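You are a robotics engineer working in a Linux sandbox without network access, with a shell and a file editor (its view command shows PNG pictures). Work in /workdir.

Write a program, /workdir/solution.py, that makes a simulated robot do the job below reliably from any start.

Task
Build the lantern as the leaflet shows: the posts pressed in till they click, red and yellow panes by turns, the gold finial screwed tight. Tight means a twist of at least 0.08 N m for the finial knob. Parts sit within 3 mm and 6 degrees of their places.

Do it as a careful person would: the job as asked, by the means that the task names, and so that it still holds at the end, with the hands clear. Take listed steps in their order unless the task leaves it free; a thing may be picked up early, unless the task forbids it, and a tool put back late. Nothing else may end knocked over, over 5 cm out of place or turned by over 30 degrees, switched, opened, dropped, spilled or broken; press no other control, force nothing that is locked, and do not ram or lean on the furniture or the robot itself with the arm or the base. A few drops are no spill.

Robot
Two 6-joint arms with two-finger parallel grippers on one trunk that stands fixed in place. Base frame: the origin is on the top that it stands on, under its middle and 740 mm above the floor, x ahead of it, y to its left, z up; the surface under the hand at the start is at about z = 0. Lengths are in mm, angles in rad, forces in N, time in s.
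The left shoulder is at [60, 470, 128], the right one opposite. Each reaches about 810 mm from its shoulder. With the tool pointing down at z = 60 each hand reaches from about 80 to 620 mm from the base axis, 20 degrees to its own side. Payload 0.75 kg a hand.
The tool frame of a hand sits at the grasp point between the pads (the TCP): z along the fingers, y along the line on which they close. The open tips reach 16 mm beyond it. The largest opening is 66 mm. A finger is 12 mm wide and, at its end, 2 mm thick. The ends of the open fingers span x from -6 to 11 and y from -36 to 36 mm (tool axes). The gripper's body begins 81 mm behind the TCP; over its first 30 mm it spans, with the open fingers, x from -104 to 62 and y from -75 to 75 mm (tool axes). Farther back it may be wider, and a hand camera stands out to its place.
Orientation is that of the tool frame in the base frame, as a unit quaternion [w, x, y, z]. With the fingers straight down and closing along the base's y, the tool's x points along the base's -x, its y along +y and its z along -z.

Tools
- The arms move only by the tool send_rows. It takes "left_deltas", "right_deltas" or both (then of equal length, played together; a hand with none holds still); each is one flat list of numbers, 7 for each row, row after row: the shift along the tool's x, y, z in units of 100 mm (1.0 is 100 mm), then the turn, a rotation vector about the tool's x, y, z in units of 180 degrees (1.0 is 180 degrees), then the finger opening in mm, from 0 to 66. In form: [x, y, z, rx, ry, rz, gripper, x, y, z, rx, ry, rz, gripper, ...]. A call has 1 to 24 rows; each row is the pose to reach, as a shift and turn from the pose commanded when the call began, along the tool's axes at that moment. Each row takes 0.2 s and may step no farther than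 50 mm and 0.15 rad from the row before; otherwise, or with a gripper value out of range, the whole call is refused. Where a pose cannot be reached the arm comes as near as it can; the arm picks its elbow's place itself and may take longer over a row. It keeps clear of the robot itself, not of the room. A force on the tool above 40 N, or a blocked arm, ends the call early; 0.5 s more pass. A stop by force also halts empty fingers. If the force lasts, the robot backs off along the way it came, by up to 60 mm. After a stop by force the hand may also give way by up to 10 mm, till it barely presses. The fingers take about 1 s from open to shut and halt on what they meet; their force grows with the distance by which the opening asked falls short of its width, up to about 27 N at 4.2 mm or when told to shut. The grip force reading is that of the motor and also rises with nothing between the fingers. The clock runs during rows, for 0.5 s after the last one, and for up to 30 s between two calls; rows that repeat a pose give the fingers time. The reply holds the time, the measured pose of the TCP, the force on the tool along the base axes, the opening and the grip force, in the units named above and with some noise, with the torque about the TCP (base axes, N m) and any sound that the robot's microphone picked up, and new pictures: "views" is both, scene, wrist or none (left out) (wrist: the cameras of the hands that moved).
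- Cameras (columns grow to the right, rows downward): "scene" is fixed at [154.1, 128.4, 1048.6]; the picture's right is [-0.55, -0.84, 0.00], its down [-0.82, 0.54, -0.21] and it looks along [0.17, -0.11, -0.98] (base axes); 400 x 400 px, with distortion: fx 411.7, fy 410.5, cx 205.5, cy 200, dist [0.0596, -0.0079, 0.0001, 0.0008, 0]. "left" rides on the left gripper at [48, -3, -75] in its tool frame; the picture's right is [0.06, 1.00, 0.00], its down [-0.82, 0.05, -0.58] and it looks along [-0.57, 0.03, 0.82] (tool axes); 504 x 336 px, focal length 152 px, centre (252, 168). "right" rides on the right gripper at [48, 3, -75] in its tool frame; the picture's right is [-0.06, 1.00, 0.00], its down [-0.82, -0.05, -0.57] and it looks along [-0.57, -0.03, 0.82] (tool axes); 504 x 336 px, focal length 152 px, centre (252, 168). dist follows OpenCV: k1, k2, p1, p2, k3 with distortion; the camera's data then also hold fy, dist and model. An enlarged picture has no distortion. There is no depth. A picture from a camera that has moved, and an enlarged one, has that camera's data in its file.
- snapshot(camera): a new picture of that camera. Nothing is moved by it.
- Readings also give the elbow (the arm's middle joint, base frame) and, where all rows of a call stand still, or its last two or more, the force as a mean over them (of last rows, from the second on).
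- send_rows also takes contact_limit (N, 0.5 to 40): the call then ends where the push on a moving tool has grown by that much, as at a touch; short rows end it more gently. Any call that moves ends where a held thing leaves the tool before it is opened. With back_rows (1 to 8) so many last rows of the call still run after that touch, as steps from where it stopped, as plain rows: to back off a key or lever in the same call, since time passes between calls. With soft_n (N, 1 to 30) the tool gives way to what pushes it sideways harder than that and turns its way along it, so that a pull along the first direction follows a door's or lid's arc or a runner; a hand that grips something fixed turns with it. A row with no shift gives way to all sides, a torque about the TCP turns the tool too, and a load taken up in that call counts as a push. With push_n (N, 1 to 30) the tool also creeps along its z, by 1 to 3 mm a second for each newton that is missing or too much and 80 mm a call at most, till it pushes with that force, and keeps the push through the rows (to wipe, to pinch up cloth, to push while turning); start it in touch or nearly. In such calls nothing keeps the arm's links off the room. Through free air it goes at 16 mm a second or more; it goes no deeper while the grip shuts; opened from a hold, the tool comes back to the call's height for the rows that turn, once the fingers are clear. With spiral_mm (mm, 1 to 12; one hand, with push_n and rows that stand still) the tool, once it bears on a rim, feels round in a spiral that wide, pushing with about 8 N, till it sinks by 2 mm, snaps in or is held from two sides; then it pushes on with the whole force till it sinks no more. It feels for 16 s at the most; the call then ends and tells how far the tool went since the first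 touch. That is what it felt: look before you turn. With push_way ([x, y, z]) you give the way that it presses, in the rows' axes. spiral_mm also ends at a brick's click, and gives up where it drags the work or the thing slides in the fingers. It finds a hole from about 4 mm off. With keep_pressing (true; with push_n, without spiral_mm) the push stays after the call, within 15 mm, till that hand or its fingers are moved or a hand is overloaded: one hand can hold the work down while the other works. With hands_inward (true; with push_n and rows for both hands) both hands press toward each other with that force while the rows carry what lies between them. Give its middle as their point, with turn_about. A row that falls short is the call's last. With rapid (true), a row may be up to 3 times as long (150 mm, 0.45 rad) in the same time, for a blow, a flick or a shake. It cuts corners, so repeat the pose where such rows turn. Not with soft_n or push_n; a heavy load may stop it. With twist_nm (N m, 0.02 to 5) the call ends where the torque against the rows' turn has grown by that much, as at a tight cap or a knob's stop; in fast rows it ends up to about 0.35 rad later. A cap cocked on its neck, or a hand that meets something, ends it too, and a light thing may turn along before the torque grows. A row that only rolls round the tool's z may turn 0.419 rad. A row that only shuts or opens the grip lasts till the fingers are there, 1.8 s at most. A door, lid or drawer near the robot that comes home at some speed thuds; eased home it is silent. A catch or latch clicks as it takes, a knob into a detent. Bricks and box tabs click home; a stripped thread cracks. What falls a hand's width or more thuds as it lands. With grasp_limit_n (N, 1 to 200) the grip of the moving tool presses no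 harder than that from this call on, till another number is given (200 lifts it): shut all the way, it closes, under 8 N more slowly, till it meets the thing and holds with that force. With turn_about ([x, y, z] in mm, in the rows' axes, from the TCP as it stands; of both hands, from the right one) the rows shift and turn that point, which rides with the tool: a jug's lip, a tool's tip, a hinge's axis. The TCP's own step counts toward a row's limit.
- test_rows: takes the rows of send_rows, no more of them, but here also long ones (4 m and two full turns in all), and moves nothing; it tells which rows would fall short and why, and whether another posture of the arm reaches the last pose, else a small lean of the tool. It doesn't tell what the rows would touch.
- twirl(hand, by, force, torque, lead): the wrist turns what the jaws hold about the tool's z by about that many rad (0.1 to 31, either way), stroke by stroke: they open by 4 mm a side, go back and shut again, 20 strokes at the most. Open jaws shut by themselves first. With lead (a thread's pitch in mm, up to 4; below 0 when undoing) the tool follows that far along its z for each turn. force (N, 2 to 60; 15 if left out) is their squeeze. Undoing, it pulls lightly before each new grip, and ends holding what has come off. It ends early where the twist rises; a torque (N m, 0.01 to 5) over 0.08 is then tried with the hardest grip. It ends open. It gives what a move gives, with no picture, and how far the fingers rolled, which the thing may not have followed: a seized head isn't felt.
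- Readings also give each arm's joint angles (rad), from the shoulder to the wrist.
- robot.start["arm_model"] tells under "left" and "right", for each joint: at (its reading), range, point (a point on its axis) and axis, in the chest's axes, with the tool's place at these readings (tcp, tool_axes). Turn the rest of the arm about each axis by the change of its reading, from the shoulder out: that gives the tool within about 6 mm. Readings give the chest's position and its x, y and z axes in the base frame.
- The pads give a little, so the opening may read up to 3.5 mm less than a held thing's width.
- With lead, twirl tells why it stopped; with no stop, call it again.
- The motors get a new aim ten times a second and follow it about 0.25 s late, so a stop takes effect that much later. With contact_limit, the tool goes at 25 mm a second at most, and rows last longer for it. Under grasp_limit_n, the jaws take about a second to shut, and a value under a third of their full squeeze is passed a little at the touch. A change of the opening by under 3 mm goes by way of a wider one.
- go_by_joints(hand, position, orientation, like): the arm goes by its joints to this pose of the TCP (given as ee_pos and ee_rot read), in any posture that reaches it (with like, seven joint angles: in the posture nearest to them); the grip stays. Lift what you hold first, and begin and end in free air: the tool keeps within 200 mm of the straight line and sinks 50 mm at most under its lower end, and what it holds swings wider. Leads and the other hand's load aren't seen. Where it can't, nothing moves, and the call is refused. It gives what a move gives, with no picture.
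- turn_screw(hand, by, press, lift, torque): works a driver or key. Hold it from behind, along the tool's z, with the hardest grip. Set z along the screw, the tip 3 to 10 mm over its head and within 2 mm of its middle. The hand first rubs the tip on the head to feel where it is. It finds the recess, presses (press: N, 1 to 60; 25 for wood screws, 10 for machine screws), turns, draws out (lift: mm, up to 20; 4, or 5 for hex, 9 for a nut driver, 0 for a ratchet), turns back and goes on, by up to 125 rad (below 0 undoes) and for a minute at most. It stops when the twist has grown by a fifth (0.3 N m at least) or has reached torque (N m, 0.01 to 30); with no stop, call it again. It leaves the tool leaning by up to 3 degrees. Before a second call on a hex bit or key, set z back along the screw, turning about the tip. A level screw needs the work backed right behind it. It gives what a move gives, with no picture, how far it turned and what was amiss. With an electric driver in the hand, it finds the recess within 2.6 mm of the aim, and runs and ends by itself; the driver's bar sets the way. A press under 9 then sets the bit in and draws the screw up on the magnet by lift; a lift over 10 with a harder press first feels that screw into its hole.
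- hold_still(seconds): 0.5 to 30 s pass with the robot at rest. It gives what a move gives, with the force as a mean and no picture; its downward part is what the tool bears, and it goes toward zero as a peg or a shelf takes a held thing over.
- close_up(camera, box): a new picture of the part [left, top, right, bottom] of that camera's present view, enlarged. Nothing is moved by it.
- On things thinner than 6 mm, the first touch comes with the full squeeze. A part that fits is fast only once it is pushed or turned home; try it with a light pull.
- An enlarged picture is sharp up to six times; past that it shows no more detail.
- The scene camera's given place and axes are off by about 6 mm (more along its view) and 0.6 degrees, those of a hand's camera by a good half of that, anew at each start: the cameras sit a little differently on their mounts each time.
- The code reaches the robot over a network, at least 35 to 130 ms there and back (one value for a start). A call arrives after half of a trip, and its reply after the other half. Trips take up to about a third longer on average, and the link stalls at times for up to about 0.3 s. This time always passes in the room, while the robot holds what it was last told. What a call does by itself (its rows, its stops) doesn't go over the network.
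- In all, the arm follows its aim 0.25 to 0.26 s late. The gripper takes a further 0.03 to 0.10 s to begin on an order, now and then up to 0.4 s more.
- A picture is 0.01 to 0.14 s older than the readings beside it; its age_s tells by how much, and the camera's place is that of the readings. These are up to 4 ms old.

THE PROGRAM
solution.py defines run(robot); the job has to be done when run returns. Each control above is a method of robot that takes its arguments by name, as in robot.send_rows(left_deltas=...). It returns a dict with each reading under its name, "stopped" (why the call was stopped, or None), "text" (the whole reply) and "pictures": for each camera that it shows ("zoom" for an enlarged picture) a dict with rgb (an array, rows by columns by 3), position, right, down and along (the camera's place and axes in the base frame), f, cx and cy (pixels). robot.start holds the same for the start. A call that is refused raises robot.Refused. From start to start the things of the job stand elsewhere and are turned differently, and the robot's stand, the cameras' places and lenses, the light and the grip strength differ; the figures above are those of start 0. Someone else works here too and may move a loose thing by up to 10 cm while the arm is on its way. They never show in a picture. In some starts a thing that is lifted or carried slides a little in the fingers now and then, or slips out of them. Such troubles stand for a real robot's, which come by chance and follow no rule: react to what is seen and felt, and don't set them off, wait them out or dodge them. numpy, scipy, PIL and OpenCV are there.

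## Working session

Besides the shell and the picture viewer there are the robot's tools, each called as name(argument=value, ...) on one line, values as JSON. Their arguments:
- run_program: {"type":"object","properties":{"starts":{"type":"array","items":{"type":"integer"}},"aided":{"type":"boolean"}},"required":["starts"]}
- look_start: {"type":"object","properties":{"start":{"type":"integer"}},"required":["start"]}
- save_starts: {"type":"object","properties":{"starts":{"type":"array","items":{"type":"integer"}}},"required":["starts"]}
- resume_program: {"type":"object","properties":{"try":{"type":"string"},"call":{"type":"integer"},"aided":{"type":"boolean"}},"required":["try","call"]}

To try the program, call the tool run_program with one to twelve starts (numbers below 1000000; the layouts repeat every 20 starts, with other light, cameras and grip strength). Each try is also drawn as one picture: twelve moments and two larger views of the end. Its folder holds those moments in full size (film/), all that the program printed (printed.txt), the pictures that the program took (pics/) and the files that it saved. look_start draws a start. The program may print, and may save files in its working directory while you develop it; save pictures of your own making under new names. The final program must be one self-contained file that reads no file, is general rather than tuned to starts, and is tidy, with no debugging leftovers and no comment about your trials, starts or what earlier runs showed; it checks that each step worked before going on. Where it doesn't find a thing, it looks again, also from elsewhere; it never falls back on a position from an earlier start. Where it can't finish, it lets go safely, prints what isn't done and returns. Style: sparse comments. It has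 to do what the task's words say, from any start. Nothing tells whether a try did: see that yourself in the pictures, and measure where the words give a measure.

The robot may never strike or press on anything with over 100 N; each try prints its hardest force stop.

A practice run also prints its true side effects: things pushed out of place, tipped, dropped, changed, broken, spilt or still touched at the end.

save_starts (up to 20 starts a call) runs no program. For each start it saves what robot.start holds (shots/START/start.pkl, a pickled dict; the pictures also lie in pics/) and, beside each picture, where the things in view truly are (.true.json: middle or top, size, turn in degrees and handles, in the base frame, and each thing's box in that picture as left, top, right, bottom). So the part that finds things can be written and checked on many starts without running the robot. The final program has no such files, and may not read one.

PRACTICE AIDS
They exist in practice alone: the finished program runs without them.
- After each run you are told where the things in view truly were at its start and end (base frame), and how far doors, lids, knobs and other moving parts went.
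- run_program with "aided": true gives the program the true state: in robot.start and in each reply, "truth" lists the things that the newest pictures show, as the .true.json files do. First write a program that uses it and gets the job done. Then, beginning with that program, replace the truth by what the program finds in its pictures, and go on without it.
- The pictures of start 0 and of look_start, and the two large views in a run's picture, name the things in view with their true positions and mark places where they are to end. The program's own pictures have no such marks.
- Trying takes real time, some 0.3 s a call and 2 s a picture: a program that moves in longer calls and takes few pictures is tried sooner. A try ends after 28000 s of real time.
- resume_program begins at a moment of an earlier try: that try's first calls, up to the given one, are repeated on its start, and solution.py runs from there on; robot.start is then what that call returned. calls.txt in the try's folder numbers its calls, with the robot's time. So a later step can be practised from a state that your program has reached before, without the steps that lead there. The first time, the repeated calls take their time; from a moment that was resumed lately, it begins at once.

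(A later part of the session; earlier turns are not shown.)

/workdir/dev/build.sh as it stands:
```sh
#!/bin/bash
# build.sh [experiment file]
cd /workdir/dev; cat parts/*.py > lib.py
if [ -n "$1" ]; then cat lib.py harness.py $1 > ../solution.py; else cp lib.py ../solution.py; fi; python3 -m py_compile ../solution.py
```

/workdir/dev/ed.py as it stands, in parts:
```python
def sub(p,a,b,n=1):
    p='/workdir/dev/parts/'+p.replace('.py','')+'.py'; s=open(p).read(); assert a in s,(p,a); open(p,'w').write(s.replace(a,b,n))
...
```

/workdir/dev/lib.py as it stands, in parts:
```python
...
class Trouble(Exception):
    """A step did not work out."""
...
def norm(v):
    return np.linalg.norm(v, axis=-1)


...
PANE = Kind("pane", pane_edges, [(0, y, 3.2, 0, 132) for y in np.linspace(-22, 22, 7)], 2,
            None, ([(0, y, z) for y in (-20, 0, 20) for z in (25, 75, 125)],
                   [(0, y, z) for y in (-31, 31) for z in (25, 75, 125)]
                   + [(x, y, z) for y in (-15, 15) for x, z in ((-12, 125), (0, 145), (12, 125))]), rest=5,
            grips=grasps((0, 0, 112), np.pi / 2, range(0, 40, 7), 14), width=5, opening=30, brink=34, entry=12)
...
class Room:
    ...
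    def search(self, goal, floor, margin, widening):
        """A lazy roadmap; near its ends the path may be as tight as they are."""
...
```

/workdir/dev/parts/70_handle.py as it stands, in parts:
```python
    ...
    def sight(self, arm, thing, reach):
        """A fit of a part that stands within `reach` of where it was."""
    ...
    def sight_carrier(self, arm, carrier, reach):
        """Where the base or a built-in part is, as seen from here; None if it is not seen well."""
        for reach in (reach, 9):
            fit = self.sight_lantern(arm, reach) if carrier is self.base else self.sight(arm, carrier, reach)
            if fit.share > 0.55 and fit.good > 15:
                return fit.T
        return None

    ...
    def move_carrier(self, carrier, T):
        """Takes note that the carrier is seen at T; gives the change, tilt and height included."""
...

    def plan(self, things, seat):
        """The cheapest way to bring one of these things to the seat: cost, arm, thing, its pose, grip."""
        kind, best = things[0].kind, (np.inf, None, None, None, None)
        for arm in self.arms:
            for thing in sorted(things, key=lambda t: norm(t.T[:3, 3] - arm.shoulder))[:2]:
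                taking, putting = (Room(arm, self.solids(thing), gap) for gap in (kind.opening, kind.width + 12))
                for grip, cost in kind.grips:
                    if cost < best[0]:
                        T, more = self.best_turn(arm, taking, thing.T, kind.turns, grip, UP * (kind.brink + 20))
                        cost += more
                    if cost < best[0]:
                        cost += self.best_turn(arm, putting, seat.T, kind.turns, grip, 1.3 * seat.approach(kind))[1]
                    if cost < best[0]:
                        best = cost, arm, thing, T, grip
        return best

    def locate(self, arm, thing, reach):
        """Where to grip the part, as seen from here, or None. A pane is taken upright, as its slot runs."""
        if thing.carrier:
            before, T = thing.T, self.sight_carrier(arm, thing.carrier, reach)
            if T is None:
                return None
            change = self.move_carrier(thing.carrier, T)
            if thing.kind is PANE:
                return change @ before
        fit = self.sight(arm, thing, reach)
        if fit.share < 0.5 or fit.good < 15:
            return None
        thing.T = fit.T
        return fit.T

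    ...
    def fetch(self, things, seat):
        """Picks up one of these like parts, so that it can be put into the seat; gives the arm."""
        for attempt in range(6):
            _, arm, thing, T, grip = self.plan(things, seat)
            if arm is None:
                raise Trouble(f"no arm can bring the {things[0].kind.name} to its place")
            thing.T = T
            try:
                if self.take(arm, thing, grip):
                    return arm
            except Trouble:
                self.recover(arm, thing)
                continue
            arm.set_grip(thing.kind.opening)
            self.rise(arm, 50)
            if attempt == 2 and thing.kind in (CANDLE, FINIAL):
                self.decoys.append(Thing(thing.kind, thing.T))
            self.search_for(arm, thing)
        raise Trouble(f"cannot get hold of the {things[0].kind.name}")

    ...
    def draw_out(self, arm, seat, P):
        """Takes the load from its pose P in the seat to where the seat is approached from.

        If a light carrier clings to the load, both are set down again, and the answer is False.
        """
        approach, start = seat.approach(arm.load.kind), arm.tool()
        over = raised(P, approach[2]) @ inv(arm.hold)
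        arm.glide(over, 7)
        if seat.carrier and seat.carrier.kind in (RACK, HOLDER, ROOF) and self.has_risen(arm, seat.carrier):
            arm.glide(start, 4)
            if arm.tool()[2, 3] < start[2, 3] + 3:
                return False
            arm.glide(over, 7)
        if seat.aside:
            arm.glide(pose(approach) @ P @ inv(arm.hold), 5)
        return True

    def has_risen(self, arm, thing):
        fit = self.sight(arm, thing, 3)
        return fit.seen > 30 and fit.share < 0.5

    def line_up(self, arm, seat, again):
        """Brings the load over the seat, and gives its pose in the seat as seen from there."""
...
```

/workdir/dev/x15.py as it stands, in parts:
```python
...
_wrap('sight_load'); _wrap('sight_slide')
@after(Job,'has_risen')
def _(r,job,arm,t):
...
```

View /workdir/dev/a.png

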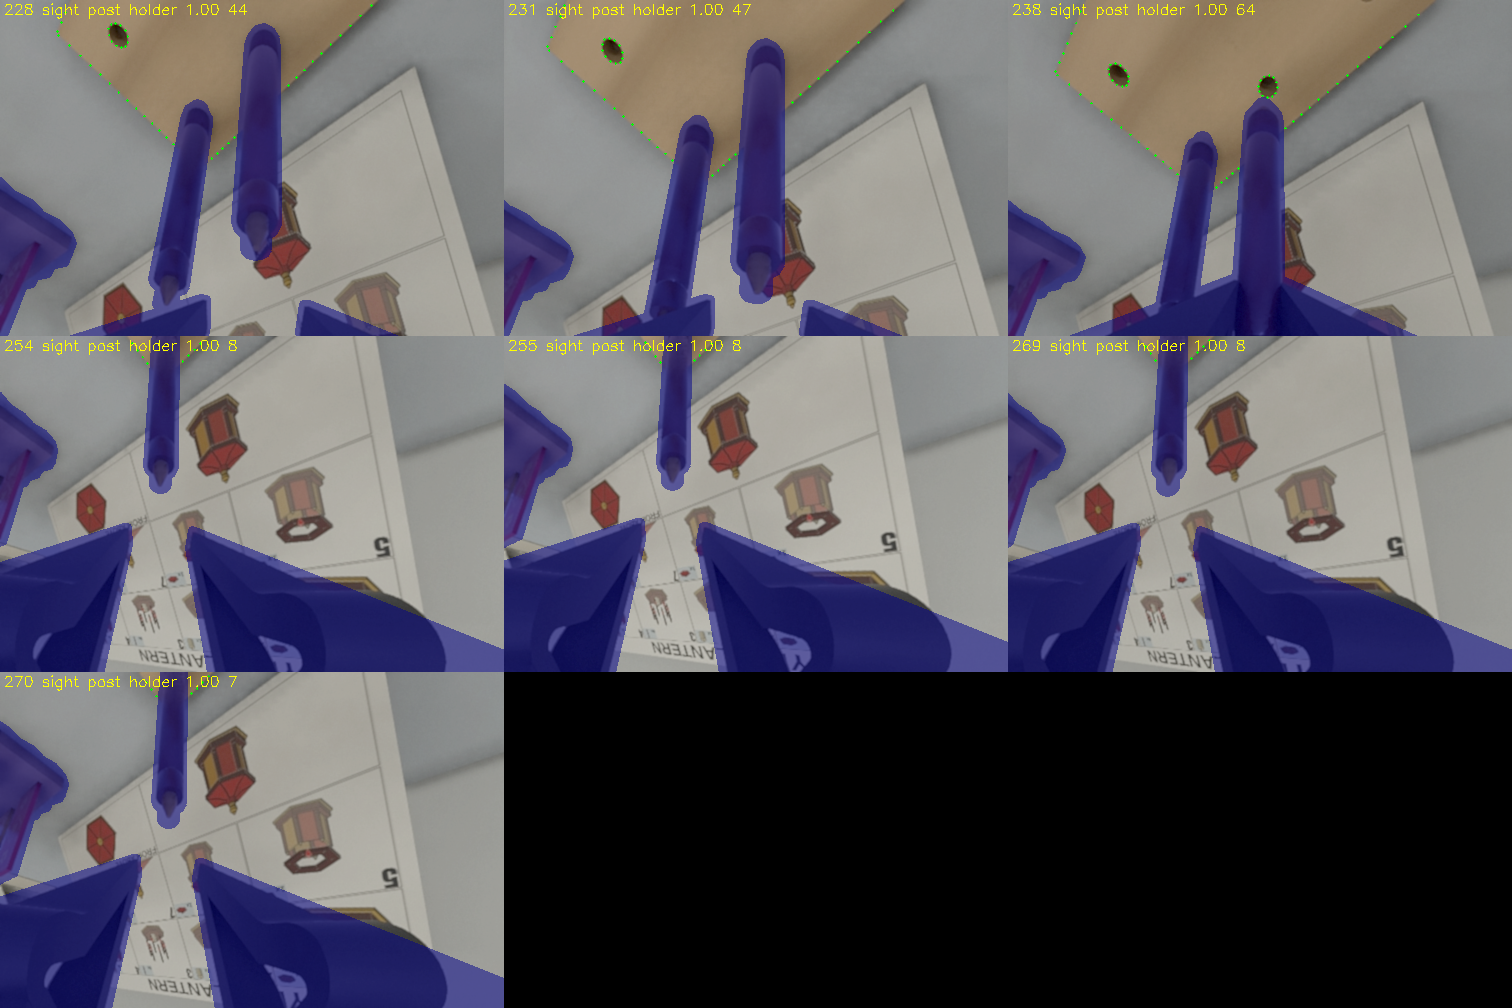

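```bash
cd /workdir/dev; grep -n "def sight(" -A62 parts/60_job.py parts/70_handle.py | cut -d- -f3- | head -90; cat parts/20_vision.py
```

```text
parts/70_handle.py:13:    def sight(self, arm, thing, reach):
        """A fit of a part that stands within `reach` of where it was."""
        view = self.clear_of(arm.look(thing.points(reach + 6)), thing)
        away = thing.T[:3, 3] - view.T[:3, 3]
        heading = np.arctan2(away[1], away[0])
        doubt = np.array([reach, reach, 1.5, 0.005, 0.005, reach / 60 if thing.kind.folds < 12 else 1e-3])
        if thing.kind.folds < 12:
            starts = [pose(polar(reach * (k < 4), heading + k * np.pi / 2)) @ thing.T @ flat(0, 0, 0, a * reach * DEG)
                      for k in range(5) for a in (-1, 0, 1)]
        else:
            starts = [pose(polar(d * reach, heading)) @ thing.T for d in (-1, -0.5, 0.5, 1)]
        return best_fit([(view, thing.edges)], thing.T, doubt, reach, starts)

    def sight_lantern(self, arm, reach):
        """A fit of the base, helped by the tops of the posts that stand in it."""
        posts = self.all(POST, True)
        view = arm.look(np.vstack([thing.points(reach + 6) for thing in [self.base, *posts]]))
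        sights = [(self.clear_of(view, self.base), base_edges)]
        if posts:
            crown = crown_edges([inv(self.base.T) @ post.T for post in posts])
            sights.append((view.without([arm.load] if arm.load else []), crown))
        starts = [self.base.T @ pose(shift) for shift in ring_of(reach, 6, 0)] if reach > 3 else []
        return best_fit(sights, self.base.T, (reach, reach, 0.8, 0.004, 0.004, reach / 150), max(reach, 2.5), starts)

    def sight_carrier(self, arm, carrier, reach):
        """Where the base or a built-in part is, as seen from here; None if it is not seen well."""
        for reach in (reach, 9):
            fit = self.sight_lantern(arm, reach) if carrier is self.base else self.sight(arm, carrier, reach)
            if fit.share > 0.55 and fit.good > 15:
                return fit.T
        return None

    def check_carrier(self, arm, carrier, turn=0):
        """Looks where the part that is to carry the next one stands."""
        height = max([235] + [t.T[2, 3] + t.kind.height + 90 for t in self.things if t.seat and t.T[2, 3] > 100])
        for turn in (turn, turn - 45, turn + 45):
            self.overlook(arm, carrier.T[:3, 3], height, turn * DEG)
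            T = self.sight_carrier(arm, carrier, 5)
            if T is not None:
                return self.move_carrier(carrier, T)
        raise Trouble(f"the {carrier.kind.name} is not where it was")

    def move_carrier(self, carrier, T):
        """Takes note that the carrier is seen at T; gives the change, tilt and height included."""
        level, back = flat(*T[:2, 3], carrier.T[2, 3], yaw_of(T)), inv(carrier.T)
        for thing in self.things:
            if thing.rests_on(carrier):
                thing.T = level @ back @ thing.T
        carrier.T = level
        return T @ back

    def fit_load(self, arm, sights, hold, turns, give):
        """The best fit of the load: as it is thought to sit, or slid and turned from `hold`."""
        pads = arm.tool() @ pose(PADS)
        guesses = [arm.held()] + [raised(pads @ step((0, 0, 0, 0, a * DEG, 0)) @ pose(-PADS) @ hold, -slide)
                                  for slide in np.arange(-2.5, 28, 2.5) for a in turns]
        fits = []
        for k, guess in enumerate(guesses):
            lever = carried(inv(guess) @ pads) * give
            fit = Fit(sights, guess, lever @ lever.T + np.diag([0, 0, 1.0, 0, 0, 0]), 2)
            fit.surprise += (k > 0) * (2 + 0.03 * fit.seen)
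            fits.append(fit)
        return best_of(fits)

# ---------------------------------------------------------------- edges

# An edge sample is a row: point, tangent, outward direction, and the weights of
# red, green and blue whose sum rises outward (all zero: any contrast).
ANY = (0, 0, 0)
REDDER = (1, 0, 0)
GREYER = (-0.5, 0, 0.5)
LESS_GOLD = (0, -0.5, 0.5)
LESS_BRASS = (-0.2, -0.3, 0.5)
LESS_GREEN = (0.3, -0.6, 0.3)
BRIGHTER = (0.33, 0.34, 0.33)
DARKER = (-0.33, -0.34, -0.33)


def segment(a, b, outward, rise, spacing=4.0, trim=1.0):
    a, b = np.array(a, float), np.array(b, float)
    length = norm(b - a)
    along = np.linspace(trim, length - trim, max(2, int(length / spacing)))[:, None]
    tangent = (b - a) / length
    return np.c_[a + along * tangent, np.tile(np.r_[tangent, outward, rise], (len(along), 1))]


def outline(corners, rise, spacing=4.0, trim=1.0):
    corners = np.array(corners, float)
    middle = corners.mean(0)
    return np.vstack([segment(a, b, (a + b) / 2 - middle, rise, spacing, trim)
                      for a, b in zip(corners, np.roll(corners, -1, 0))])


def hexagon(radius, z=0.0):
    return np.array([polar(radius, k * SIXTH, z) for k in range(6)])


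def arc(middle, radius, rise, n=16, toward=0.0, half=np.pi):
    a = toward + half * (2 * np.arange(n) + 1 - n) / n
    out = np.c_[np.cos(a), np.sin(a), 0 * a]
    return np.c_[middle + radius * out, np.cross(UP, out), out, np.tile(rise, (n, 1))]


def flanks(eye, low, high, rise, spacing=4.0):
    """The two outlines of an upright cone or cylinder between two (radius, z)."""
    toward = np.arctan2(eye[1], eye[0])
    slope = (high[0] - low[0]) / (high[1] - low[1])
    spread = np.arccos(np.clip((low[0] + slope * (eye[2] - low[1])) / norm(eye[:2]), -1, 1))
    return np.vstack([segment(polar(low[0], a, low[1]), polar(high[0], a, high[1]),
                              polar(1, a), rise, spacing, 0.5)
                      for a in (toward - spread, toward + spread)])


def lathe(eye, profile, rise, spacing):
    """The outline of a turned body with this profile of (radius, z)."""
    radii, heights = np.array(profile, float).T
    edges = np.vstack([arc((0, 0, z), r, rise, int(2 * np.pi * r / spacing) + 4) for r, z in profile]
                      + [flanks(eye, a, b, rise, spacing) for a, b in zip(profile, profile[1:])])
    z = np.r_[heights, np.arange(heights[0], heights[-1], 0.5)]
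    along = (z - eye[2]) / (edges[:, 2:3] - eye[2])
    off_axis = norm(eye[:2] + along[..., None] * (edges[:, None, :2] - eye[:2]))
    return edges[(off_axis - np.interp(z, heights, radii)).min(1) > -0.05]


def prism(eye, corners, height, rise, spacing):
    """The outline of a convex upright prism on these corners."""
    ends = np.roll(corners, -1, 0)
    outward = np.cross(ends - corners, UP)
    outward /= norm(outward)[:, None]
    facing = ((eye - corners) * outward).sum(1) > 0
    top, edges = UP * height, []
    for k, (a, b) in enumerate(zip(corners, ends)):
        edges.append(segment(a, b, -UP, rise, spacing) if facing[k]
                     else segment(a + top, b + top, outward[k], rise, spacing))
        if facing[k] != facing[k - 1]:
            edges.append(segment(a, a + top, outward[k - facing[k]], rise, spacing))
    return np.vstack(edges)


def moved(T, edges):
    R = T[:3, :3].T
    return np.c_[apply(T, edges[:, :3]), edges[:, 3:6] @ R, edges[:, 6:9] @ R, edges[:, 9:]]


class View:
    """A picture, the poses of camera and tool, and a mask of what is covered."""

    def __init__(self, picture, T, tool):
        self.rgb = picture["rgb"]
        self.light = (self.rgb.astype(np.float32) / 255) ** 2.2
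        self.f = picture["f"]
        self.centre = np.array([picture["cx"], picture["cy"]]) - 0.5
        self.size = np.array(self.rgb.shape[1::-1])
        self.T, self.tool = T, tool
        self.covered = np.zeros(self.rgb.shape[:2], np.uint8)

    def pixels(self, P):
        X = apply(inv(self.T), P)
        return np.where(X[..., 2:] > 3, self.centre + self.f * X[..., :2] / np.maximum(X[..., 2:], 3), -1e4)

    def sample(self, image, uv, outside=0.0):
        uv = np.clip(uv, -1e4, 1e4).astype(np.float32)
        return cv2.remap(image, uv[..., 0], uv[..., 1], cv2.INTER_LINEAR, borderValue=outside)

    def cover(self, P, mark=255):
        uv = self.pixels(P)
        uv = uv[uv[:, 0] != -1e4]
        if len(uv) > 2:
            hull = cv2.convexHull(np.clip(uv, -2e4, 2e4).astype(np.int32))
            cv2.fillConvexPoly(self.covered, hull, mark)
            cv2.polylines(self.covered, [hull], True, mark, 6)

    def without(self, things):
        """The same view with these things marked as covering it."""
        view = copy.copy(self)
        view.covered = self.covered.copy()
        for thing in things:
            for hull in thing.kind.hulls:
                view.cover(apply(thing.T, hull))
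        return view

    def shows(self, P, border=3):
        uv = self.pixels(P)
        inside = ((uv > border) & (uv < self.size - border - 1)).all(-1)
        x, _, z = apply(inv(self.tool), P).T
        before_fingers = x > np.interp(z, (-60, 18, 250), (27, 9, -44))
        return inside & (self.sample(self.covered, uv[None])[0] <= FINGER_MARK * before_fingers)

    def find_edges(self, edges, reach):
        """For each sample: the picture's nearest matching edge, its normal, and its strength."""
        uv = self.pixels(edges[:, :3])
        along = self.pixels(edges[:, :3] + 0.05 * edges[:, 3:6]) - uv
        along /= norm(along)[:, None] + 1e-12
        normal = along[:, ::-1] * (-1, 1)
        out = self.pixels(edges[:, :3] + 0.01 * edges[:, 6:9]) - uv
        normal *= np.where((out * normal).sum(1) < 0, -1, 1)[:, None]
        s = np.arange(-reach - 3, reach + 3.1, 0.5)
        line = uv[:, None] + s[:, None] * normal[:, None]
        profile = sum(self.sample(self.light, line + k * along[:, None]) for k in (-1.5, 0, 1.5)) / 3
        level = gaussian_filter1d(profile, 8, axis=1) + 0.008
        slope = gaussian_filter1d(profile, 1.8, axis=1, order=1)
        rise = edges[:, None, 9:]

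        def rate(change):
            return np.where(rise.any(2), (change * rise).sum(2), norm(change) / 1.7)

        score = rate(slope / level[:, [len(s) // 2]])
        peaks = np.zeros_like(score)
        is_peak = (score[:, 1:-1] >= score[:, :-2]) & (score[:, 1:-1] > score[:, 2:])
        peaks[:, 1:-1] = np.where(is_peak, rate(slope / level)[:, 1:-1], 0)
        ranked = np.minimum(peaks, 0.5 * peaks + 0.05) * np.exp(-(s / reach) ** 2) * (abs(s) <= reach)
        best, k = np.clip(ranked.argmax(1), 1, len(s) - 2), np.arange(len(edges))
        a, b, c = score[k, best - 1], score[k, best], score[k, best + 1]
        offset = s[best] + np.clip(0.25 * (a - c) / np.minimum(a - 2 * b + c, -1e-9), -0.5, 0.5)
        return uv + offset[:, None] * normal, normal, peaks[k, best] * (ranked[k, best] > 0)


class Fit:
    """A pose fitted to the edges in some sights, each a view and a shape.

    `doubt` is the spread of the guess (shift and turn along its own axes, or a covariance);
    `slack` is how far, in mm, the edges are looked for at first.
    """

    def __init__(self, sights, guess, doubt, slack, start=None):
        doubt = np.array(doubt, float)
        prior = np.linalg.inv(np.diag(doubt ** 2) if doubt.ndim == 1 else doubt)
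        self.T = guess if start is None else start
        for shrink in (1, 0.7, 0.45, 0.25, 0.1, 0):
            found = [self.match(view, shape, slack * shrink) for view, shape in sights]
            for _ in range(3):
                self.info, pull = np.zeros((6, 6)), np.zeros(6)
                self.seen = self.good = 0
                for match in found:
                    pull += self.weigh(*match)
                pull += prior @ gap_between(guess, self.T)
                self.T = self.T @ step(-np.linalg.solve(self.info + prior, pull))
        self.share = self.good / max(self.seen, 1)
        off = gap_between(guess, self.T)
        self.surprise = 0.5 * off @ prior @ off

    def match(self, view, shape, slack):
        eye = apply(inv(self.T), view.T[:3, 3])
        edges = shape(eye)
        edges = edges[view.shows(apply(self.T, edges[:, :3]))]
        if not len(edges):
            return view, edges[:, :3], np.zeros((0, 2)), np.zeros((0, 2)), np.zeros(0), 1
        reach = max(2.5, slack * view.f / np.median(norm(edges[:, :3] - eye)))
        return (view, edges[:, :3], *view.find_edges(moved(self.T, edges), reach), reach)

    def weigh(self, view, points, target, normal, strength, reach):
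        C = inv(view.T) @ self.T
        X = apply(C, points)
        X[:, 2] = np.maximum(X[:, 2], 3)
        miss = ((view.centre + view.f * X[:, :2] / X[:, 2:] - target) * normal).sum(1)
        push = np.c_[normal, -(normal * X[:, :2]).sum(1) / X[:, 2]] * view.f / X[:, 2:] @ C[:3, :3]
        J = np.c_[push, np.cross(points, push)]
        weight = np.clip(strength / 0.04 - 0.25, 0, 1) / (1 + (miss / (0.4 * reach)) ** 2) ** 2
        weight *= (2.5 / reach) ** 0.5
        self.info += J.T @ (J * weight[:, None])
        self.seen += len(points)
        self.good += int(((abs(miss) < 1.2) & (strength > 0.02)).sum())
        return J.T @ (weight * miss)


def best_of(fits):
    n = max(fit.seen for fit in fits)
    return max(fits, key=lambda fit: n * fit.good / (fit.seen + 0.1 * n + 1) - fit.surprise)


def best_fit(sights, guess, doubt, slack, starts=()):
    return best_of([Fit(sights, guess, doubt, slack, start) for start in [guess, *starts]])
```

```bash
cd /workdir; for s in 32 33 34 35 36 37 38 40 41 42 43; do echo "== $s: $(tail -1 runs/030_start$s/trace.txt)"; grep -n -E "TROUBLE|RISEN|take .* False|seated .* None|steadied" runs/030_start$s/trace.txt | cut -c1-170; done
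```

```text
== 32: [741 1160s] real time 1656 cpu 71
295:[514 794s] steadied
312:[530 810s] steadied
329:[546 828s] steadied
== 33: [873 1394s] real time 2017 cpu 87
319:[553 893s] steadied
326:[564 910s] steadied
333:[578 933s] steadied
371:[642 1003s] steadied
394:[668 1035s] steadied
== 34: [910 1455s] real time 2270 cpu 75
297:[508 796s] steadied
313:[544 844s] steadied
320:[560 869s] steadied
== 35: [778 1248s] real time 1787 cpu 82
297:[505 812s] steadied
319:[549 862s] steadied
326:[562 879s] steadied
== 36: [772 1247s] real time 1862 cpu 78
290:[483 789s] steadied
315:[537 851s] steadied
341:[568 885s] steadied
== 37: [745 1138s] real time 1633 cpu 69
305:[528 788s] steadied
312:[539 804s] steadied
== 38: [856 1271s] real time 1803 cpu 83
308:[545 824s] steadied
333:[602 886s] steadied
340:[619 909s] steadied
363:[649 942s] steadied
== 40: [815 1300s] real time 1867 cpu 82
306:[529 833s] steadied
319:[553 866s] steadied
338:[595 922s] steadied
345:[608 940s] steadied
355:[625 964s] steadied
== 41: [774 1188s] real time 1710 cpu 79
300:[529 795s] steadied
307:[541 812s] steadied
314:[556 829s] steadied
321:[567 845s] steadied
== 42: [924 1462s] real time 2286 cpu 78
313:[584 921s] steadied
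326:[607 954s] steadied
== 43: [822 1276s] real time 1828 cpu 79
310:[547 832s] steadied
317:[562 850s] steadied
327:[581 878s] steadied
334:[593 895s] steadied
373:[646 976s] TROUBLE right arm stopped: stopped in row 8 (right hand): the held thing left the tool; the commanded pose is now the measured one ['new', 'line_up', 'trav
```

```bash
cd /workdir; sed -n 355,400p runs/030_start43/trace.txt | cut -c1-200; grep -l "left the tool" runs/*/trace.txt; grep -h -B12 "left the tool" runs/*/trace.txt | grep -E "^\[.*(take|TROUBLE)" | cut -c1-160; cat runs/030_start43/printed.txt; ls runs/030_start43
```

```text
[618 928s] sight_load [ 0.17  0.13 -0.49  0.06 -0.18 -0.08]
[621 935s]   fit slide frame 1 share 0.79 good 67
[621 935s] sight_slide [0. 0. 0. 0. 0. 0.]
[621 935s] line_up [285.7  -18.12 152.  ] q [ 1.05  0.47  0.98 -0.03  1.58  0.48] gap 32.3
[626 942s]   peck 5.67 off [ 0.93 -0.04]
[627 944s]   press 1 short [ 0.27 -0.49 -0.6 ]  F [-1.2, 2.6, 3.7] gap 32.3
[630 948s] LET GO left [285.7  -18.12 152.  ]
[631 948s]   fit sight_seated frame slack 3 moved [-0.42 -0.11  0.78] [ 0.46 -0.05 -0.43] share 0.88 good 102 at [285.28 -18.23 152.78]
[631 948s] seated frame [285.7  -18.12] [-0.45  0.07  0.78]
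[631 948s] checkpoint 14
[631 948s] === install roof 14
[636 958s]   fit sight frame slack 5 moved [-0.32 -0.39  0.04] [ 0.    0.07 -0.2 ] share 0.94 good 183 at [285.37 -18.51 152.04]
[639 963s]   fit sight roof slack 6 moved [0.64 1.18 0.35] [ 0.11  0.01 -4.3 ] share 0.89 good 178 at [  61.14 -224.82    0.35]
[641 966s]   fit sight roof slack 2.5 moved [ 0.22 -0.1   0.02] [ 0.    0.   -0.01] share 0.93 good 173 at [  61.36 -224.92    0.36]
[644 973s] take roof red right True gap 27.2 lean 14 hold dev [-0.17  0.    1.42  0.    0.01  0.  ]
[645 973s]   fit sight_load roof 1 share 0.90 good 107
[645 973s] sight_load [ 0.25  0.09  0.47  0.11 -0.06 -0.07]
[646 976s]    <send_rows>  stopped in row 8 (right hand): the held thing left the tool; the commanded pose is now the measured one
[646 976s] TROUBLE right arm stopped: stopped in row 8 (right hand): the held thing left the tool; the commanded pose is now the measured one ['new', 'line_up', 'travel', 'follow', 'send']
[659 992s] find roof 0.89 [  59.37 -216.82] -23
[662 996s]   fit sight frame slack 5 moved [ 0.06 -0.02  0.06] [-0.06  0.04 -0.03] share 0.95 good 184 at [285.44 -18.53 152.06]
[665 1001s]   fit sight roof slack 6 moved [0.46 1.23 0.29] [0.11 0.09 2.31] share 0.91 good 181 at [  59.83 -215.59    0.29]
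[667 1004s]   fit sight roof slack 2.5 moved [ 0.02  0.09 -0.  ] [ 0.02 -0.05  0.13] share 0.93 good 174 at [  59.85 -215.5     0.28]
[671 1011s] take roof red right True gap 27.2 lean 14 hold dev [-0.32  0.   -1.01  0.    0.21  0.  ]
[672 1011s]   fit sight_load roof 1 share 0.94 good 119
[672 1011s] sight_load [ 0.57 -0.11  0.24 -0.03 -0.11  0.02]
[676 1020s]   fit slide roof 1 share 0.90 good 112
[676 1020s] sight_slide [0. 0. 0. 0. 0. 0.]
[676 1020s] line_up [285.44 -18.53 157.  ] q [ 1.05  0.39  0.99  0.1   1.57 -0.55] gap 27.2
[679 1025s]   peck 5.29 off [-0.84 -0.16]
[680 1027s]   press 1 short [0.53 1.84 0.59]  F [-1.3, -2.6, 3.3] gap 27.2
[683 1031s] LET GO right [285.44 -18.53 157.  ]
[684 1031s]   fit sight_seated roof slack 3 moved [0.76 1.33 0.61] [0.48 0.11 0.13] share 0.93 good 178 at [286.2  -17.2  157.61]
[684 1031s] seated roof [285.44 -18.53] [ 1.04 -0.83  0.6 ]
[684 1031s] checkpoint 15
[684 1031s] === install finial 15
[687 1035s]   fit sight roof slack 5 moved [0.35 0.76 0.73] [0.26 0.27 0.37] share 0.80 good 171 at [285.78 -17.77 157.73]
[690 1041s]   fit sight finial slack 6 moved [-0.35  0.76  0.52] [-0.07  0.07 -0.  ] share 0.66 good 47 at [ 244.15 -179.74    0.52]
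[692 1043s]   fit sight finial slack 2.5 moved [ 0.14  0.28 -0.65] [ 0. -0.  0.] share 0.62 good 47 at [ 244.29 -179.46   -0.13]
[696 1051s] take finial yellow right True gap 25.3 lean 14 hold dev [ 1.29  0.   -0.65  0.   -0.66  0.  ]
[699 1055s]   fit sight_load finial 1 share 0.92 good 47
[699 1055s] sight_load [-0.13  0.04  1.47  0.33 -1.71 -0.  ]
[702 1061s]   fit sight roof slack 2 moved [0.7  0.3  0.05] [ 0.18 -0.07 -0.19] share 0.79 good 112 at [286.48 -17.46 157.05]
[703 1061s]   fit slide finial 1 share 0.59 good 30
[703 1061s] sight_slide [0. 0. 0. 0. 0. 0.]
[703 1061s] line_up [286.41 -17.65 217.05] q [ 1.12  0.44  0.81 -0.04  1.71  0.01] gap 25.3
runs/025_start10/trace.txt
runs/028_start2/trace.txt
runs/030_start43/trace.txt
[585 939s] take roof red right True gap 27.1 lean 7 hold dev [ 0.11  0.28  0.47 -0.12 -0.32 -0.1 ]
[588 944s] TROUBLE right arm stopped: stopped in row 9 (right hand): the held thing left the tool; the commanded pose is now the measured one ['new', 'line_up',
[700 1074s] TROUBLE left arm stopped: stopped in row 7 (left hand): the held thing left the tool; the commanded pose is now the measured one ['new', 'line_up', 
[644 973s] take roof red right True gap 27.2 lean 14 hold dev [-0.17  0.    1.42  0.    0.01  0.  ]
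[646 976s] TROUBLE right arm stopped: stopped in row 8 (right hand): the held thing left the tool; the commanded pose is now the measured one ['new', 'line_up',
done
time 1275.6 placed 16
calls.txt
cp_0.pkl
cp_1.pkl
cp_10.pkl
cp_11.pkl
cp_12.pkl
cp_13.pkl
cp_14.pkl
cp_15.pkl
cp_2.pkl
cp_3.pkl
cp_4.pkl
cp_5.pkl
cp_6.pkl
cp_8.pkl
cp_9.pkl
film
film.png
log.pkl
notes.pkl
pics
printed.txt
solution.py
trace.txt
```

```bash
cd /workdir; grep -B16 -A22 "left the tool" runs/028_start2/trace.txt | cut -c1-200; grep -B3 -A8 "left the tool" runs/025_start10/trace.txt | cut -c1-200; grep -il "thud" runs/*/trace.txt | head -20
```

```text
[660 1018s]   same 20
[660 1018s] load [ 4.36  0.38 -1.04  0.32 -3.03 -0.01] True
[661 1018s]   fit sight roof slack 2 moved [0.19 0.36 0.33] [-0.13 -0.21 -0.14] share 0.83 good 138 at [298.82 -24.98 157.33]
[661 1018s] line_up [298.6  -24.84 217.33] q [ 1.18  0.33  1.04 -0.1   1.29  0.1 ] gap 25.5
[665 1024s]   peck 0.87 off [ 0.05 -1.08]
[669 1030s]   peck -3.2 off [0.38 0.96]
[674 1036s]   peck -2.92 off [ 1.17 -0.45]
[676 1039s]   peck -3.08 off [-0.05  0.56]
[681 1045s]   peck -2.91 off [ 0.37 -1.36]
[686 1051s]   peck -2.88 off [ 0.91 -1.72]
[690 1056s]   peck -2.98 off [ 1.12 -2.18]
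[695 1062s]   peck 0.98 off [ 1.37 -1.18]
[699 1069s]   fit sight_load finial slack 3 moved [ 1.01  1.24 -1.5 ] [-0.28 -0.56  0.08] share 0.11 good 10 at [401.09 117.39  89.78]
[699 1069s]   fit sight_load finial slack 3 moved [ 0.06  3.13 -1.16] [-0.09  0.24  0.12] share 0.20 good 18 at [400.14 119.29  90.12]
[699 1069s]   same 8
[699 1069s] load [-2.01  2.4  -1.17 -0.23  0.12  0.12] False
[700 1074s]    <send_rows>  stopped in row 7 (left hand): the held thing left the tool; the commanded pose is now the measured one
[700 1074s] TROUBLE left arm stopped: stopped in row 7 (left hand): the held thing left the tool; the commanded pose is now the measured one ['new', 'line_up', 'travel', 'follow', 'send']
[713 1090s] find finial 0.27 [401.28  90.66] 0
[745 1138s] find finial 0.49 [362.5 404.5] 0
[745 1138s] TROUBLE the finial is not to be seen ['put_finial', 'install', 'install', 'recover', 'search_for']
[745 1138s] checkpoint fail
[749 1148s] real time 1464 cpu 70
[583 934s]   fit sight roof slack 2.5 moved [0.17 0.07 0.11] [0.01 0.04 0.04] share 0.93 good 168 at [  91.67 -196.09    0.13]
[585 939s] take roof red right True gap 27.1 lean 7 hold dev [ 0.11  0.28  0.47 -0.12 -0.32 -0.1 ]
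[587 941s]   fit measure_hold roof slack 3 moved [ 0.85 -0.05  0.04] [-0.07 -0.08  0.1 ] share 0.90 good 117 at [  91.12 -195.26   29.87]
[588 944s]    <send_rows>  stopped in row 9 (right hand): the held thing left the tool; the commanded pose is now the measured one
[588 944s] TROUBLE right arm stopped: stopped in row 9 (right hand): the held thing left the tool; the commanded pose is now the measured one ['new', 'line_up', 'travel', 'follow', 'send']
[601 960s] find roof 0.61 [ 102.25 -191.24] -32
[604 964s]   fit sight frame slack 5 moved [-0.07  0.25  0.03] [-0.07 -0.    0.13] share 0.96 good 186 at [291.11 -70.82 152.03]
[607 970s]   fit sight roof slack 6 moved [4.53 4.97 0.38] [0.01 0.02 6.79] share 0.07 good 14 at [ 106.78 -186.27   30.21]
[607 970s] take roof red right False gap 47.7 lean 7 hold dev 
[618 984s] find roof 0.61 [ 102.72 -190.77] 0
[621 988s]   fit sight roof slack 6 moved [-4.61 -5.33 -0.84] [ 0.01  0.11 -2.09] share 0.06 good 12 at [  98.11 -196.09   28.99]
[621 988s] take roof red right False gap 47.7 lean 7 hold dev 
[632 1002s] find roof 0.61 [ 103.2  -191.79] -2
```

```bash
cd /workdir; cat > dev/s1.py <<'E'
import re,glob,sys,numpy as np
for d in sorted(glob.glob('/workdir/runs/0[23][0-9]_start*/trace.txt')):
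    if int(d.split('/')[3][:3])<int(sys.argv[1]): continue
    kind=None; out=[]
    for l in open(d):
        m=re.search(r'\] take (\w+) .* True',l)
        if m: kind=m.group(1)
        m=re.search(r'\[(\d+) (\d+)s\] (sight_load|sight_slide|load) \[([^\]]*)\]',l)
        if m:
            v=np.array(m.group(4).split(),float)
            if np.linalg.norm(v[:3])>3.0: out.append(f"{kind}@{m.group(2)}s:{m.group(3)[-5:]} {v[2]:.1f}/{v[0]:.1f}/{v[4]:.0f}")
        if 'left the tool' in l and 'TROUBLE' in l: out.append(kind+' DROP')
    print(d.split('/')[3],'; '.join(out))
E
python3 dev/s1.py 28
```

```text
028_start0 post@224s:load 1.8/10.9/-5; pane@533s:load 2.5/0.2/-0; pane@644s:load 3.0/0.0/0; pane@731s:load 3.1/0.0/0
028_start1 candle@183s:load -12.7/0.1/-0; candle@189s:load -12.6/0.1/-1; pane@515s:load -1.9/0.1/-0; pane@562s:load 3.2/0.2/-0; pane@572s:load -5.5/0.1/-0; pane@652s:load -5.8/0.2/-0; pane@659s:load -4.6/0.2/0; pane@693s:load -3.0/0.0/0; pane@779s:load 4.5/0.0/0; roof@950s:load -4.3/-0.1/0; roof@960s:load -4.4/-0.0/0; finial@1007s:load -2.2/3.6/0; finial@1018s:load -2.2/3.6/0
028_start10 candle@196s:load -4.6/0.2/-1; post@264s:load -5.5/0.5/0; post@316s:load -1.6/-7.8/4; post@502s:load 0.2/-4.4/2; pane@634s:load 2.2/0.5/-0; pane@722s:load 0.8/0.1/0; pane@828s:load 4.1/0.3/-0; pane@857s:load -2.5/-0.2/-0; pane@860s:load -3.7/0.1/0; pane@881s:load -4.0/-0.0/0
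028_start13 
028_start14 pane@596s:load -3.4/0.1/-0; pane@626s:load -3.8/0.2/0
028_start15 candle@227s:load 0.2/-3.9/6; pane@681s:load 3.4/0.0/-0
028_start16 post@337s:load -5.5/-0.0/0; post@476s:load 0.3/-6.3/3; pane@578s:load 3.6/0.1/-0
028_start17 post@222s:load 2.1/10.3/-5; pane@552s:load -4.9/-1.6/1; pane@562s:load 2.5/1.2/-1; pane@567s:load 4.7/1.6/-1; pane@750s:load -1.3/0.9/-0
028_start18 pane@536s:load -2.3/-0.2/0; pane@554s:load -2.3/0.2/-0; pane@598s:load -3.5/0.1/-0; pane@632s:load -0.4/0.2/0
028_start19 post@257s:load 0.7/10.6/-4; pane@533s:load -1.0/-3.6/2; pane@542s:load -1.3/2.6/-2; pane@546s:load 1.1/3.2/-2
028_start2 post@408s:load -3.7/-0.2/0; pane@556s:load -3.5/-0.2/0; pane@568s:load -2.9/-0.0/0; pane@591s:load -0.5/-0.1/-0; pane@764s:load 3.9/-0.3/0; finial@1007s:load -0.9/4.1/-3; finial@1018s:load -1.0/4.4/-3; finial@1069s:load -1.2/-2.0/0; finial DROP
028_start3 pane@550s:load -2.4/0.3/0; pane@563s:load -1.8/0.5/0; pane@594s:load 2.5/0.2/-1; pane@673s:load -1.1/0.8/-0; pane@681s:load -3.6/0.3/0; pane@722s:load -1.3/1.5/-0; pane@730s:load -2.7/1.1/-0
029_start20 post@338s:slide -3.2/-0.0/-0; post@422s:_load 0.5/-7.7/4; pane@555s:_load -5.6/-0.2/0; pane@581s:_load -3.9/-0.2/0; pane@786s:slide -4.7/0.0/-0; finial@1016s:_load -8.2/-0.3/-2
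029_start21 pane@657s:_load -9.4/0.1/0; pane@745s:_load -6.9/0.4/-0
029_start22 frame@887s:slide -6.8/-0.1/-0
029_start23 
029_start24 post@305s:_load 0.2/-4.6/2
029_start25 
029_start26 post@373s:_load -13.5/4.4/-3; post@382s:slide -16.8/-0.0/-0; post@405s:_load 7.3/10.0/-5; post@436s:_load 2.2/4.0/-2; post@466s:_load -2.3/-6.0/2; post@492s:_load -4.7/9.0/-4
029_start27 
029_start28 
029_start29 pane@464s:slide -4.5/0.0/-0; pane@488s:_load -1.6/-0.6/0; pane@541s:_load -4.1/0.4/-0
029_start30 
029_start31 
030_start32 
030_start33 pane@490s:_load -4.2/0.1/-0; pane@545s:slide -5.1/0.0/-0; pane@590s:_load -3.0/-0.2/0; pane@601s:slide -4.0/0.0/-0; pane@732s:_load -4.0/-0.2/0; roof@1117s:slide -5.6/0.0/-0
030_start34 
030_start35 pane@622s:_load -4.6/-0.8/0
030_start36 roof@965s:_load 0.1/5.5/-5
030_start37 
030_start38 post@263s:_load -8.4/-1.1/0; post@294s:_load -13.3/-2.2/1; pane@603s:slide -5.9/-0.0/0; pane@738s:slide -6.4/0.0/0; frame@975s:slide -3.2/-0.0/-0
030_start39 candle@183s:slide -5.1/0.0/0
030_start40 
030_start41 
030_start42 
030_start43 pane@682s:_load -7.0/-0.2/0; roof DROP
```

```bash
cd /workdir/dev; cp -r parts parts_030; cat > e40.py <<'E'
from ed import *
sub('70_handle.py','''        if thing.carrier:
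            before, T = thing.T, self.sight_carrier(arm, thing.carrier, reach)
            if T is None:
                return None
            change = self.move_carrier(thing.carrier, T)
            if thing.kind is PANE:
                return change @ before
''','''        if thing.carrier:
            before, T = thing.T, self.sight_carrier(arm, thing.carrier, reach)
            if T is not None:
                change = self.move_carrier(thing.carrier, T)
                if thing.kind is PANE:
                    return change @ before
            elif self.is_gone(arm, thing.carrier):
                return None
''')
sub('70_handle.py','''    def has_risen(self, arm, thing):
        fit = self.sight(arm, thing, 3)
        return fit.seen > 30 and fit.share < 0.5

''','')
sub('70_handle.py','self.has_risen(arm, seat.carrier)','self.is_gone(arm, seat.carrier)')
sub('70_handle.py','''    def sight_lantern(self''','''    def is_gone(self, arm, thing):
        """True if the part's place is in view and the part is not just there."""
        fit = self.sight(arm, thing, 3)
        return fit.seen > 30 and fit.share < 0.5

    def sight_lantern(self''')
sub('70_handle.py','''    def plan(self, things, seat):
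        """The cheapest way to bring one of these things to the seat: cost, arm, thing, its pose, grip."""
''','''    def plan(self, things, seat, failed=()):
        """The cheapest way to bring one of these things to the seat: cost, arm, thing, its pose, grip.

        A way costs more for each time that it has failed.
        """
''')
sub('70_handle.py','''                for grip, cost in kind.grips:
                    if cost < best[0]:
''','''                for grip, cost in kind.grips:
                    cost += 1.5 * sum(a is arm and t is thing and g is grip for a, t, g in failed)
                    if cost < best[0]:
''')
sub('70_handle.py','''        for attempt in range(6):
            _, arm, thing, T, grip = self.plan(things, seat)
            if arm is None:
                raise Trouble(f"no arm can bring the {things[0].kind.name} to its place")
            thing.T = T
''','''        tried = []
        for attempt in range(6):
            _, arm, thing, T, grip = self.plan(things, seat, tried[1:])
            if arm is None:
                raise Trouble(f"no arm can bring the {things[0].kind.name} to its place")
            thing.T = T
            tried.append((arm, thing, grip))
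''')
E
cat ed.py; python3 e40.py; sed -i "s/@after(Job,'has_risen')/@after(Job,'is_gone')/" x15.py; ./build.sh x15.py; cd ..; for s in 33 34 42; do echo == $s; grep -E "=== install|steadied|done" runs/030_start$s/trace.txt | cut -c1-60 | tr '\n' ';'; echo; done; for s in 32 33 34 35 36 37 38 40 41 42 43; do echo $s $(grep -c "roll 1.6" runs/030_start$s/trace.txt) $(grep " roll " runs/030_start$s/trace.txt | tail -7 | head -6| awk '{print $6}'); done
```

```text
def sub(p,a,b,n=1):
    p='/workdir/dev/parts/'+p.replace('.py','')+'.py'; s=open(p).read(); assert a in s,(p,a); open(p,'w').write(s.replace(a,b,n))
def cut(p,a,b,new):
    p='/workdir/dev/parts/'+p.replace('.py','')+'.py'; s=open(p).read(); i=s.index(a); j=s.index(b,i) if b else len(s); open(p,'w').write(s[:i]+new+s[j:])
== 33
[95 157s] === install candle 0;[117 204s] === install post 1;[145 248s] === install post 2;[177 296s] === install post 3;[200 331s] === install post 4;[224 368s] === install post 5;[247 402s] === install post 6;[269 436s] === install pane 7;[311 510s] === install pane 7;[340 562s] === install pane 8;[370 616s] === install pane 9;[398 661s] === install pane 10;[456 754s] === install pane 11;[481 797s] === install pane 12;[553 893s] steadied;[564 910s] steadied;[578 933s] steadied;[642 1003s] steadied;[668 1035s] steadied;[668 1035s] === install frame 13;[696 1082s] === install roof 14;[722 1129s] === install finial 15;
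== 34
[95 152s] === install candle 0;[120 199s] === install post 1;[146 241s] === install post 2;[175 282s] === install post 3;[200 318s] === install post 4;[226 355s] === install post 5;[250 390s] === install post 6;[276 427s] === install pane 7;[306 475s] === install pane 7;[332 523s] === install pane 8;[362 575s] === install pane 9;[390 620s] === install pane 10;[418 666s] === install pane 11;[446 710s] === install pane 12;[508 796s] steadied;[544 844s] steadied;[560 869s] steadied;[569 872s] === install frame 13;[593 917s] === install roof 14;[618 964s] === install finial 15;
== 42
[95 154s] === install candle 0;[118 200s] === install post 1;[157 258s] === install post 2;[185 300s] === install post 3;[214 342s] === install post 4;[240 380s] === install post 5;[274 429s] === install post 6;[300 466s] === install pane 7;[337 528s] === install pane 7;[364 577s] === install pane 8;[393 636s] === install pane 9;[439 709s] === install pane 10;[483 778s] === install pane 11;[513 823s] === install pane 12;[584 921s] steadied;[607 954s] steadied;[616 959s] === install frame 13;[641 1001s] === install roof 14;[670 1052s] === install finial 15;
32 24 0.021 -0.009 0.13 0.141 0.281 0.35
33 24 0.011 0.1 0.159 0.159 0.189 0.19
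34 41 0.187 0.167 0.156 0.168 0.227 0.296
35 24 0.179 0.179 0.15 0.15 0.2 0.29
36 24 0.239 0.179 0.181 0.179 0.181 0.198
37 24 0.13 0.151 0.159 0.18 0.21 0.22
38 24 0.17 0.129 0.129 0.15 0.219 0.329
40 24 0.06 0.0 0.08 0.111 0.19 0.181
41 24 0.042 0.02 0.101 -0.001 0.201 0.19
42 24 0.019 0.067 0.089 0.068 0.219 0.188
43 24 0.02 0.012 0.06 0.159 0.188 0.198
```

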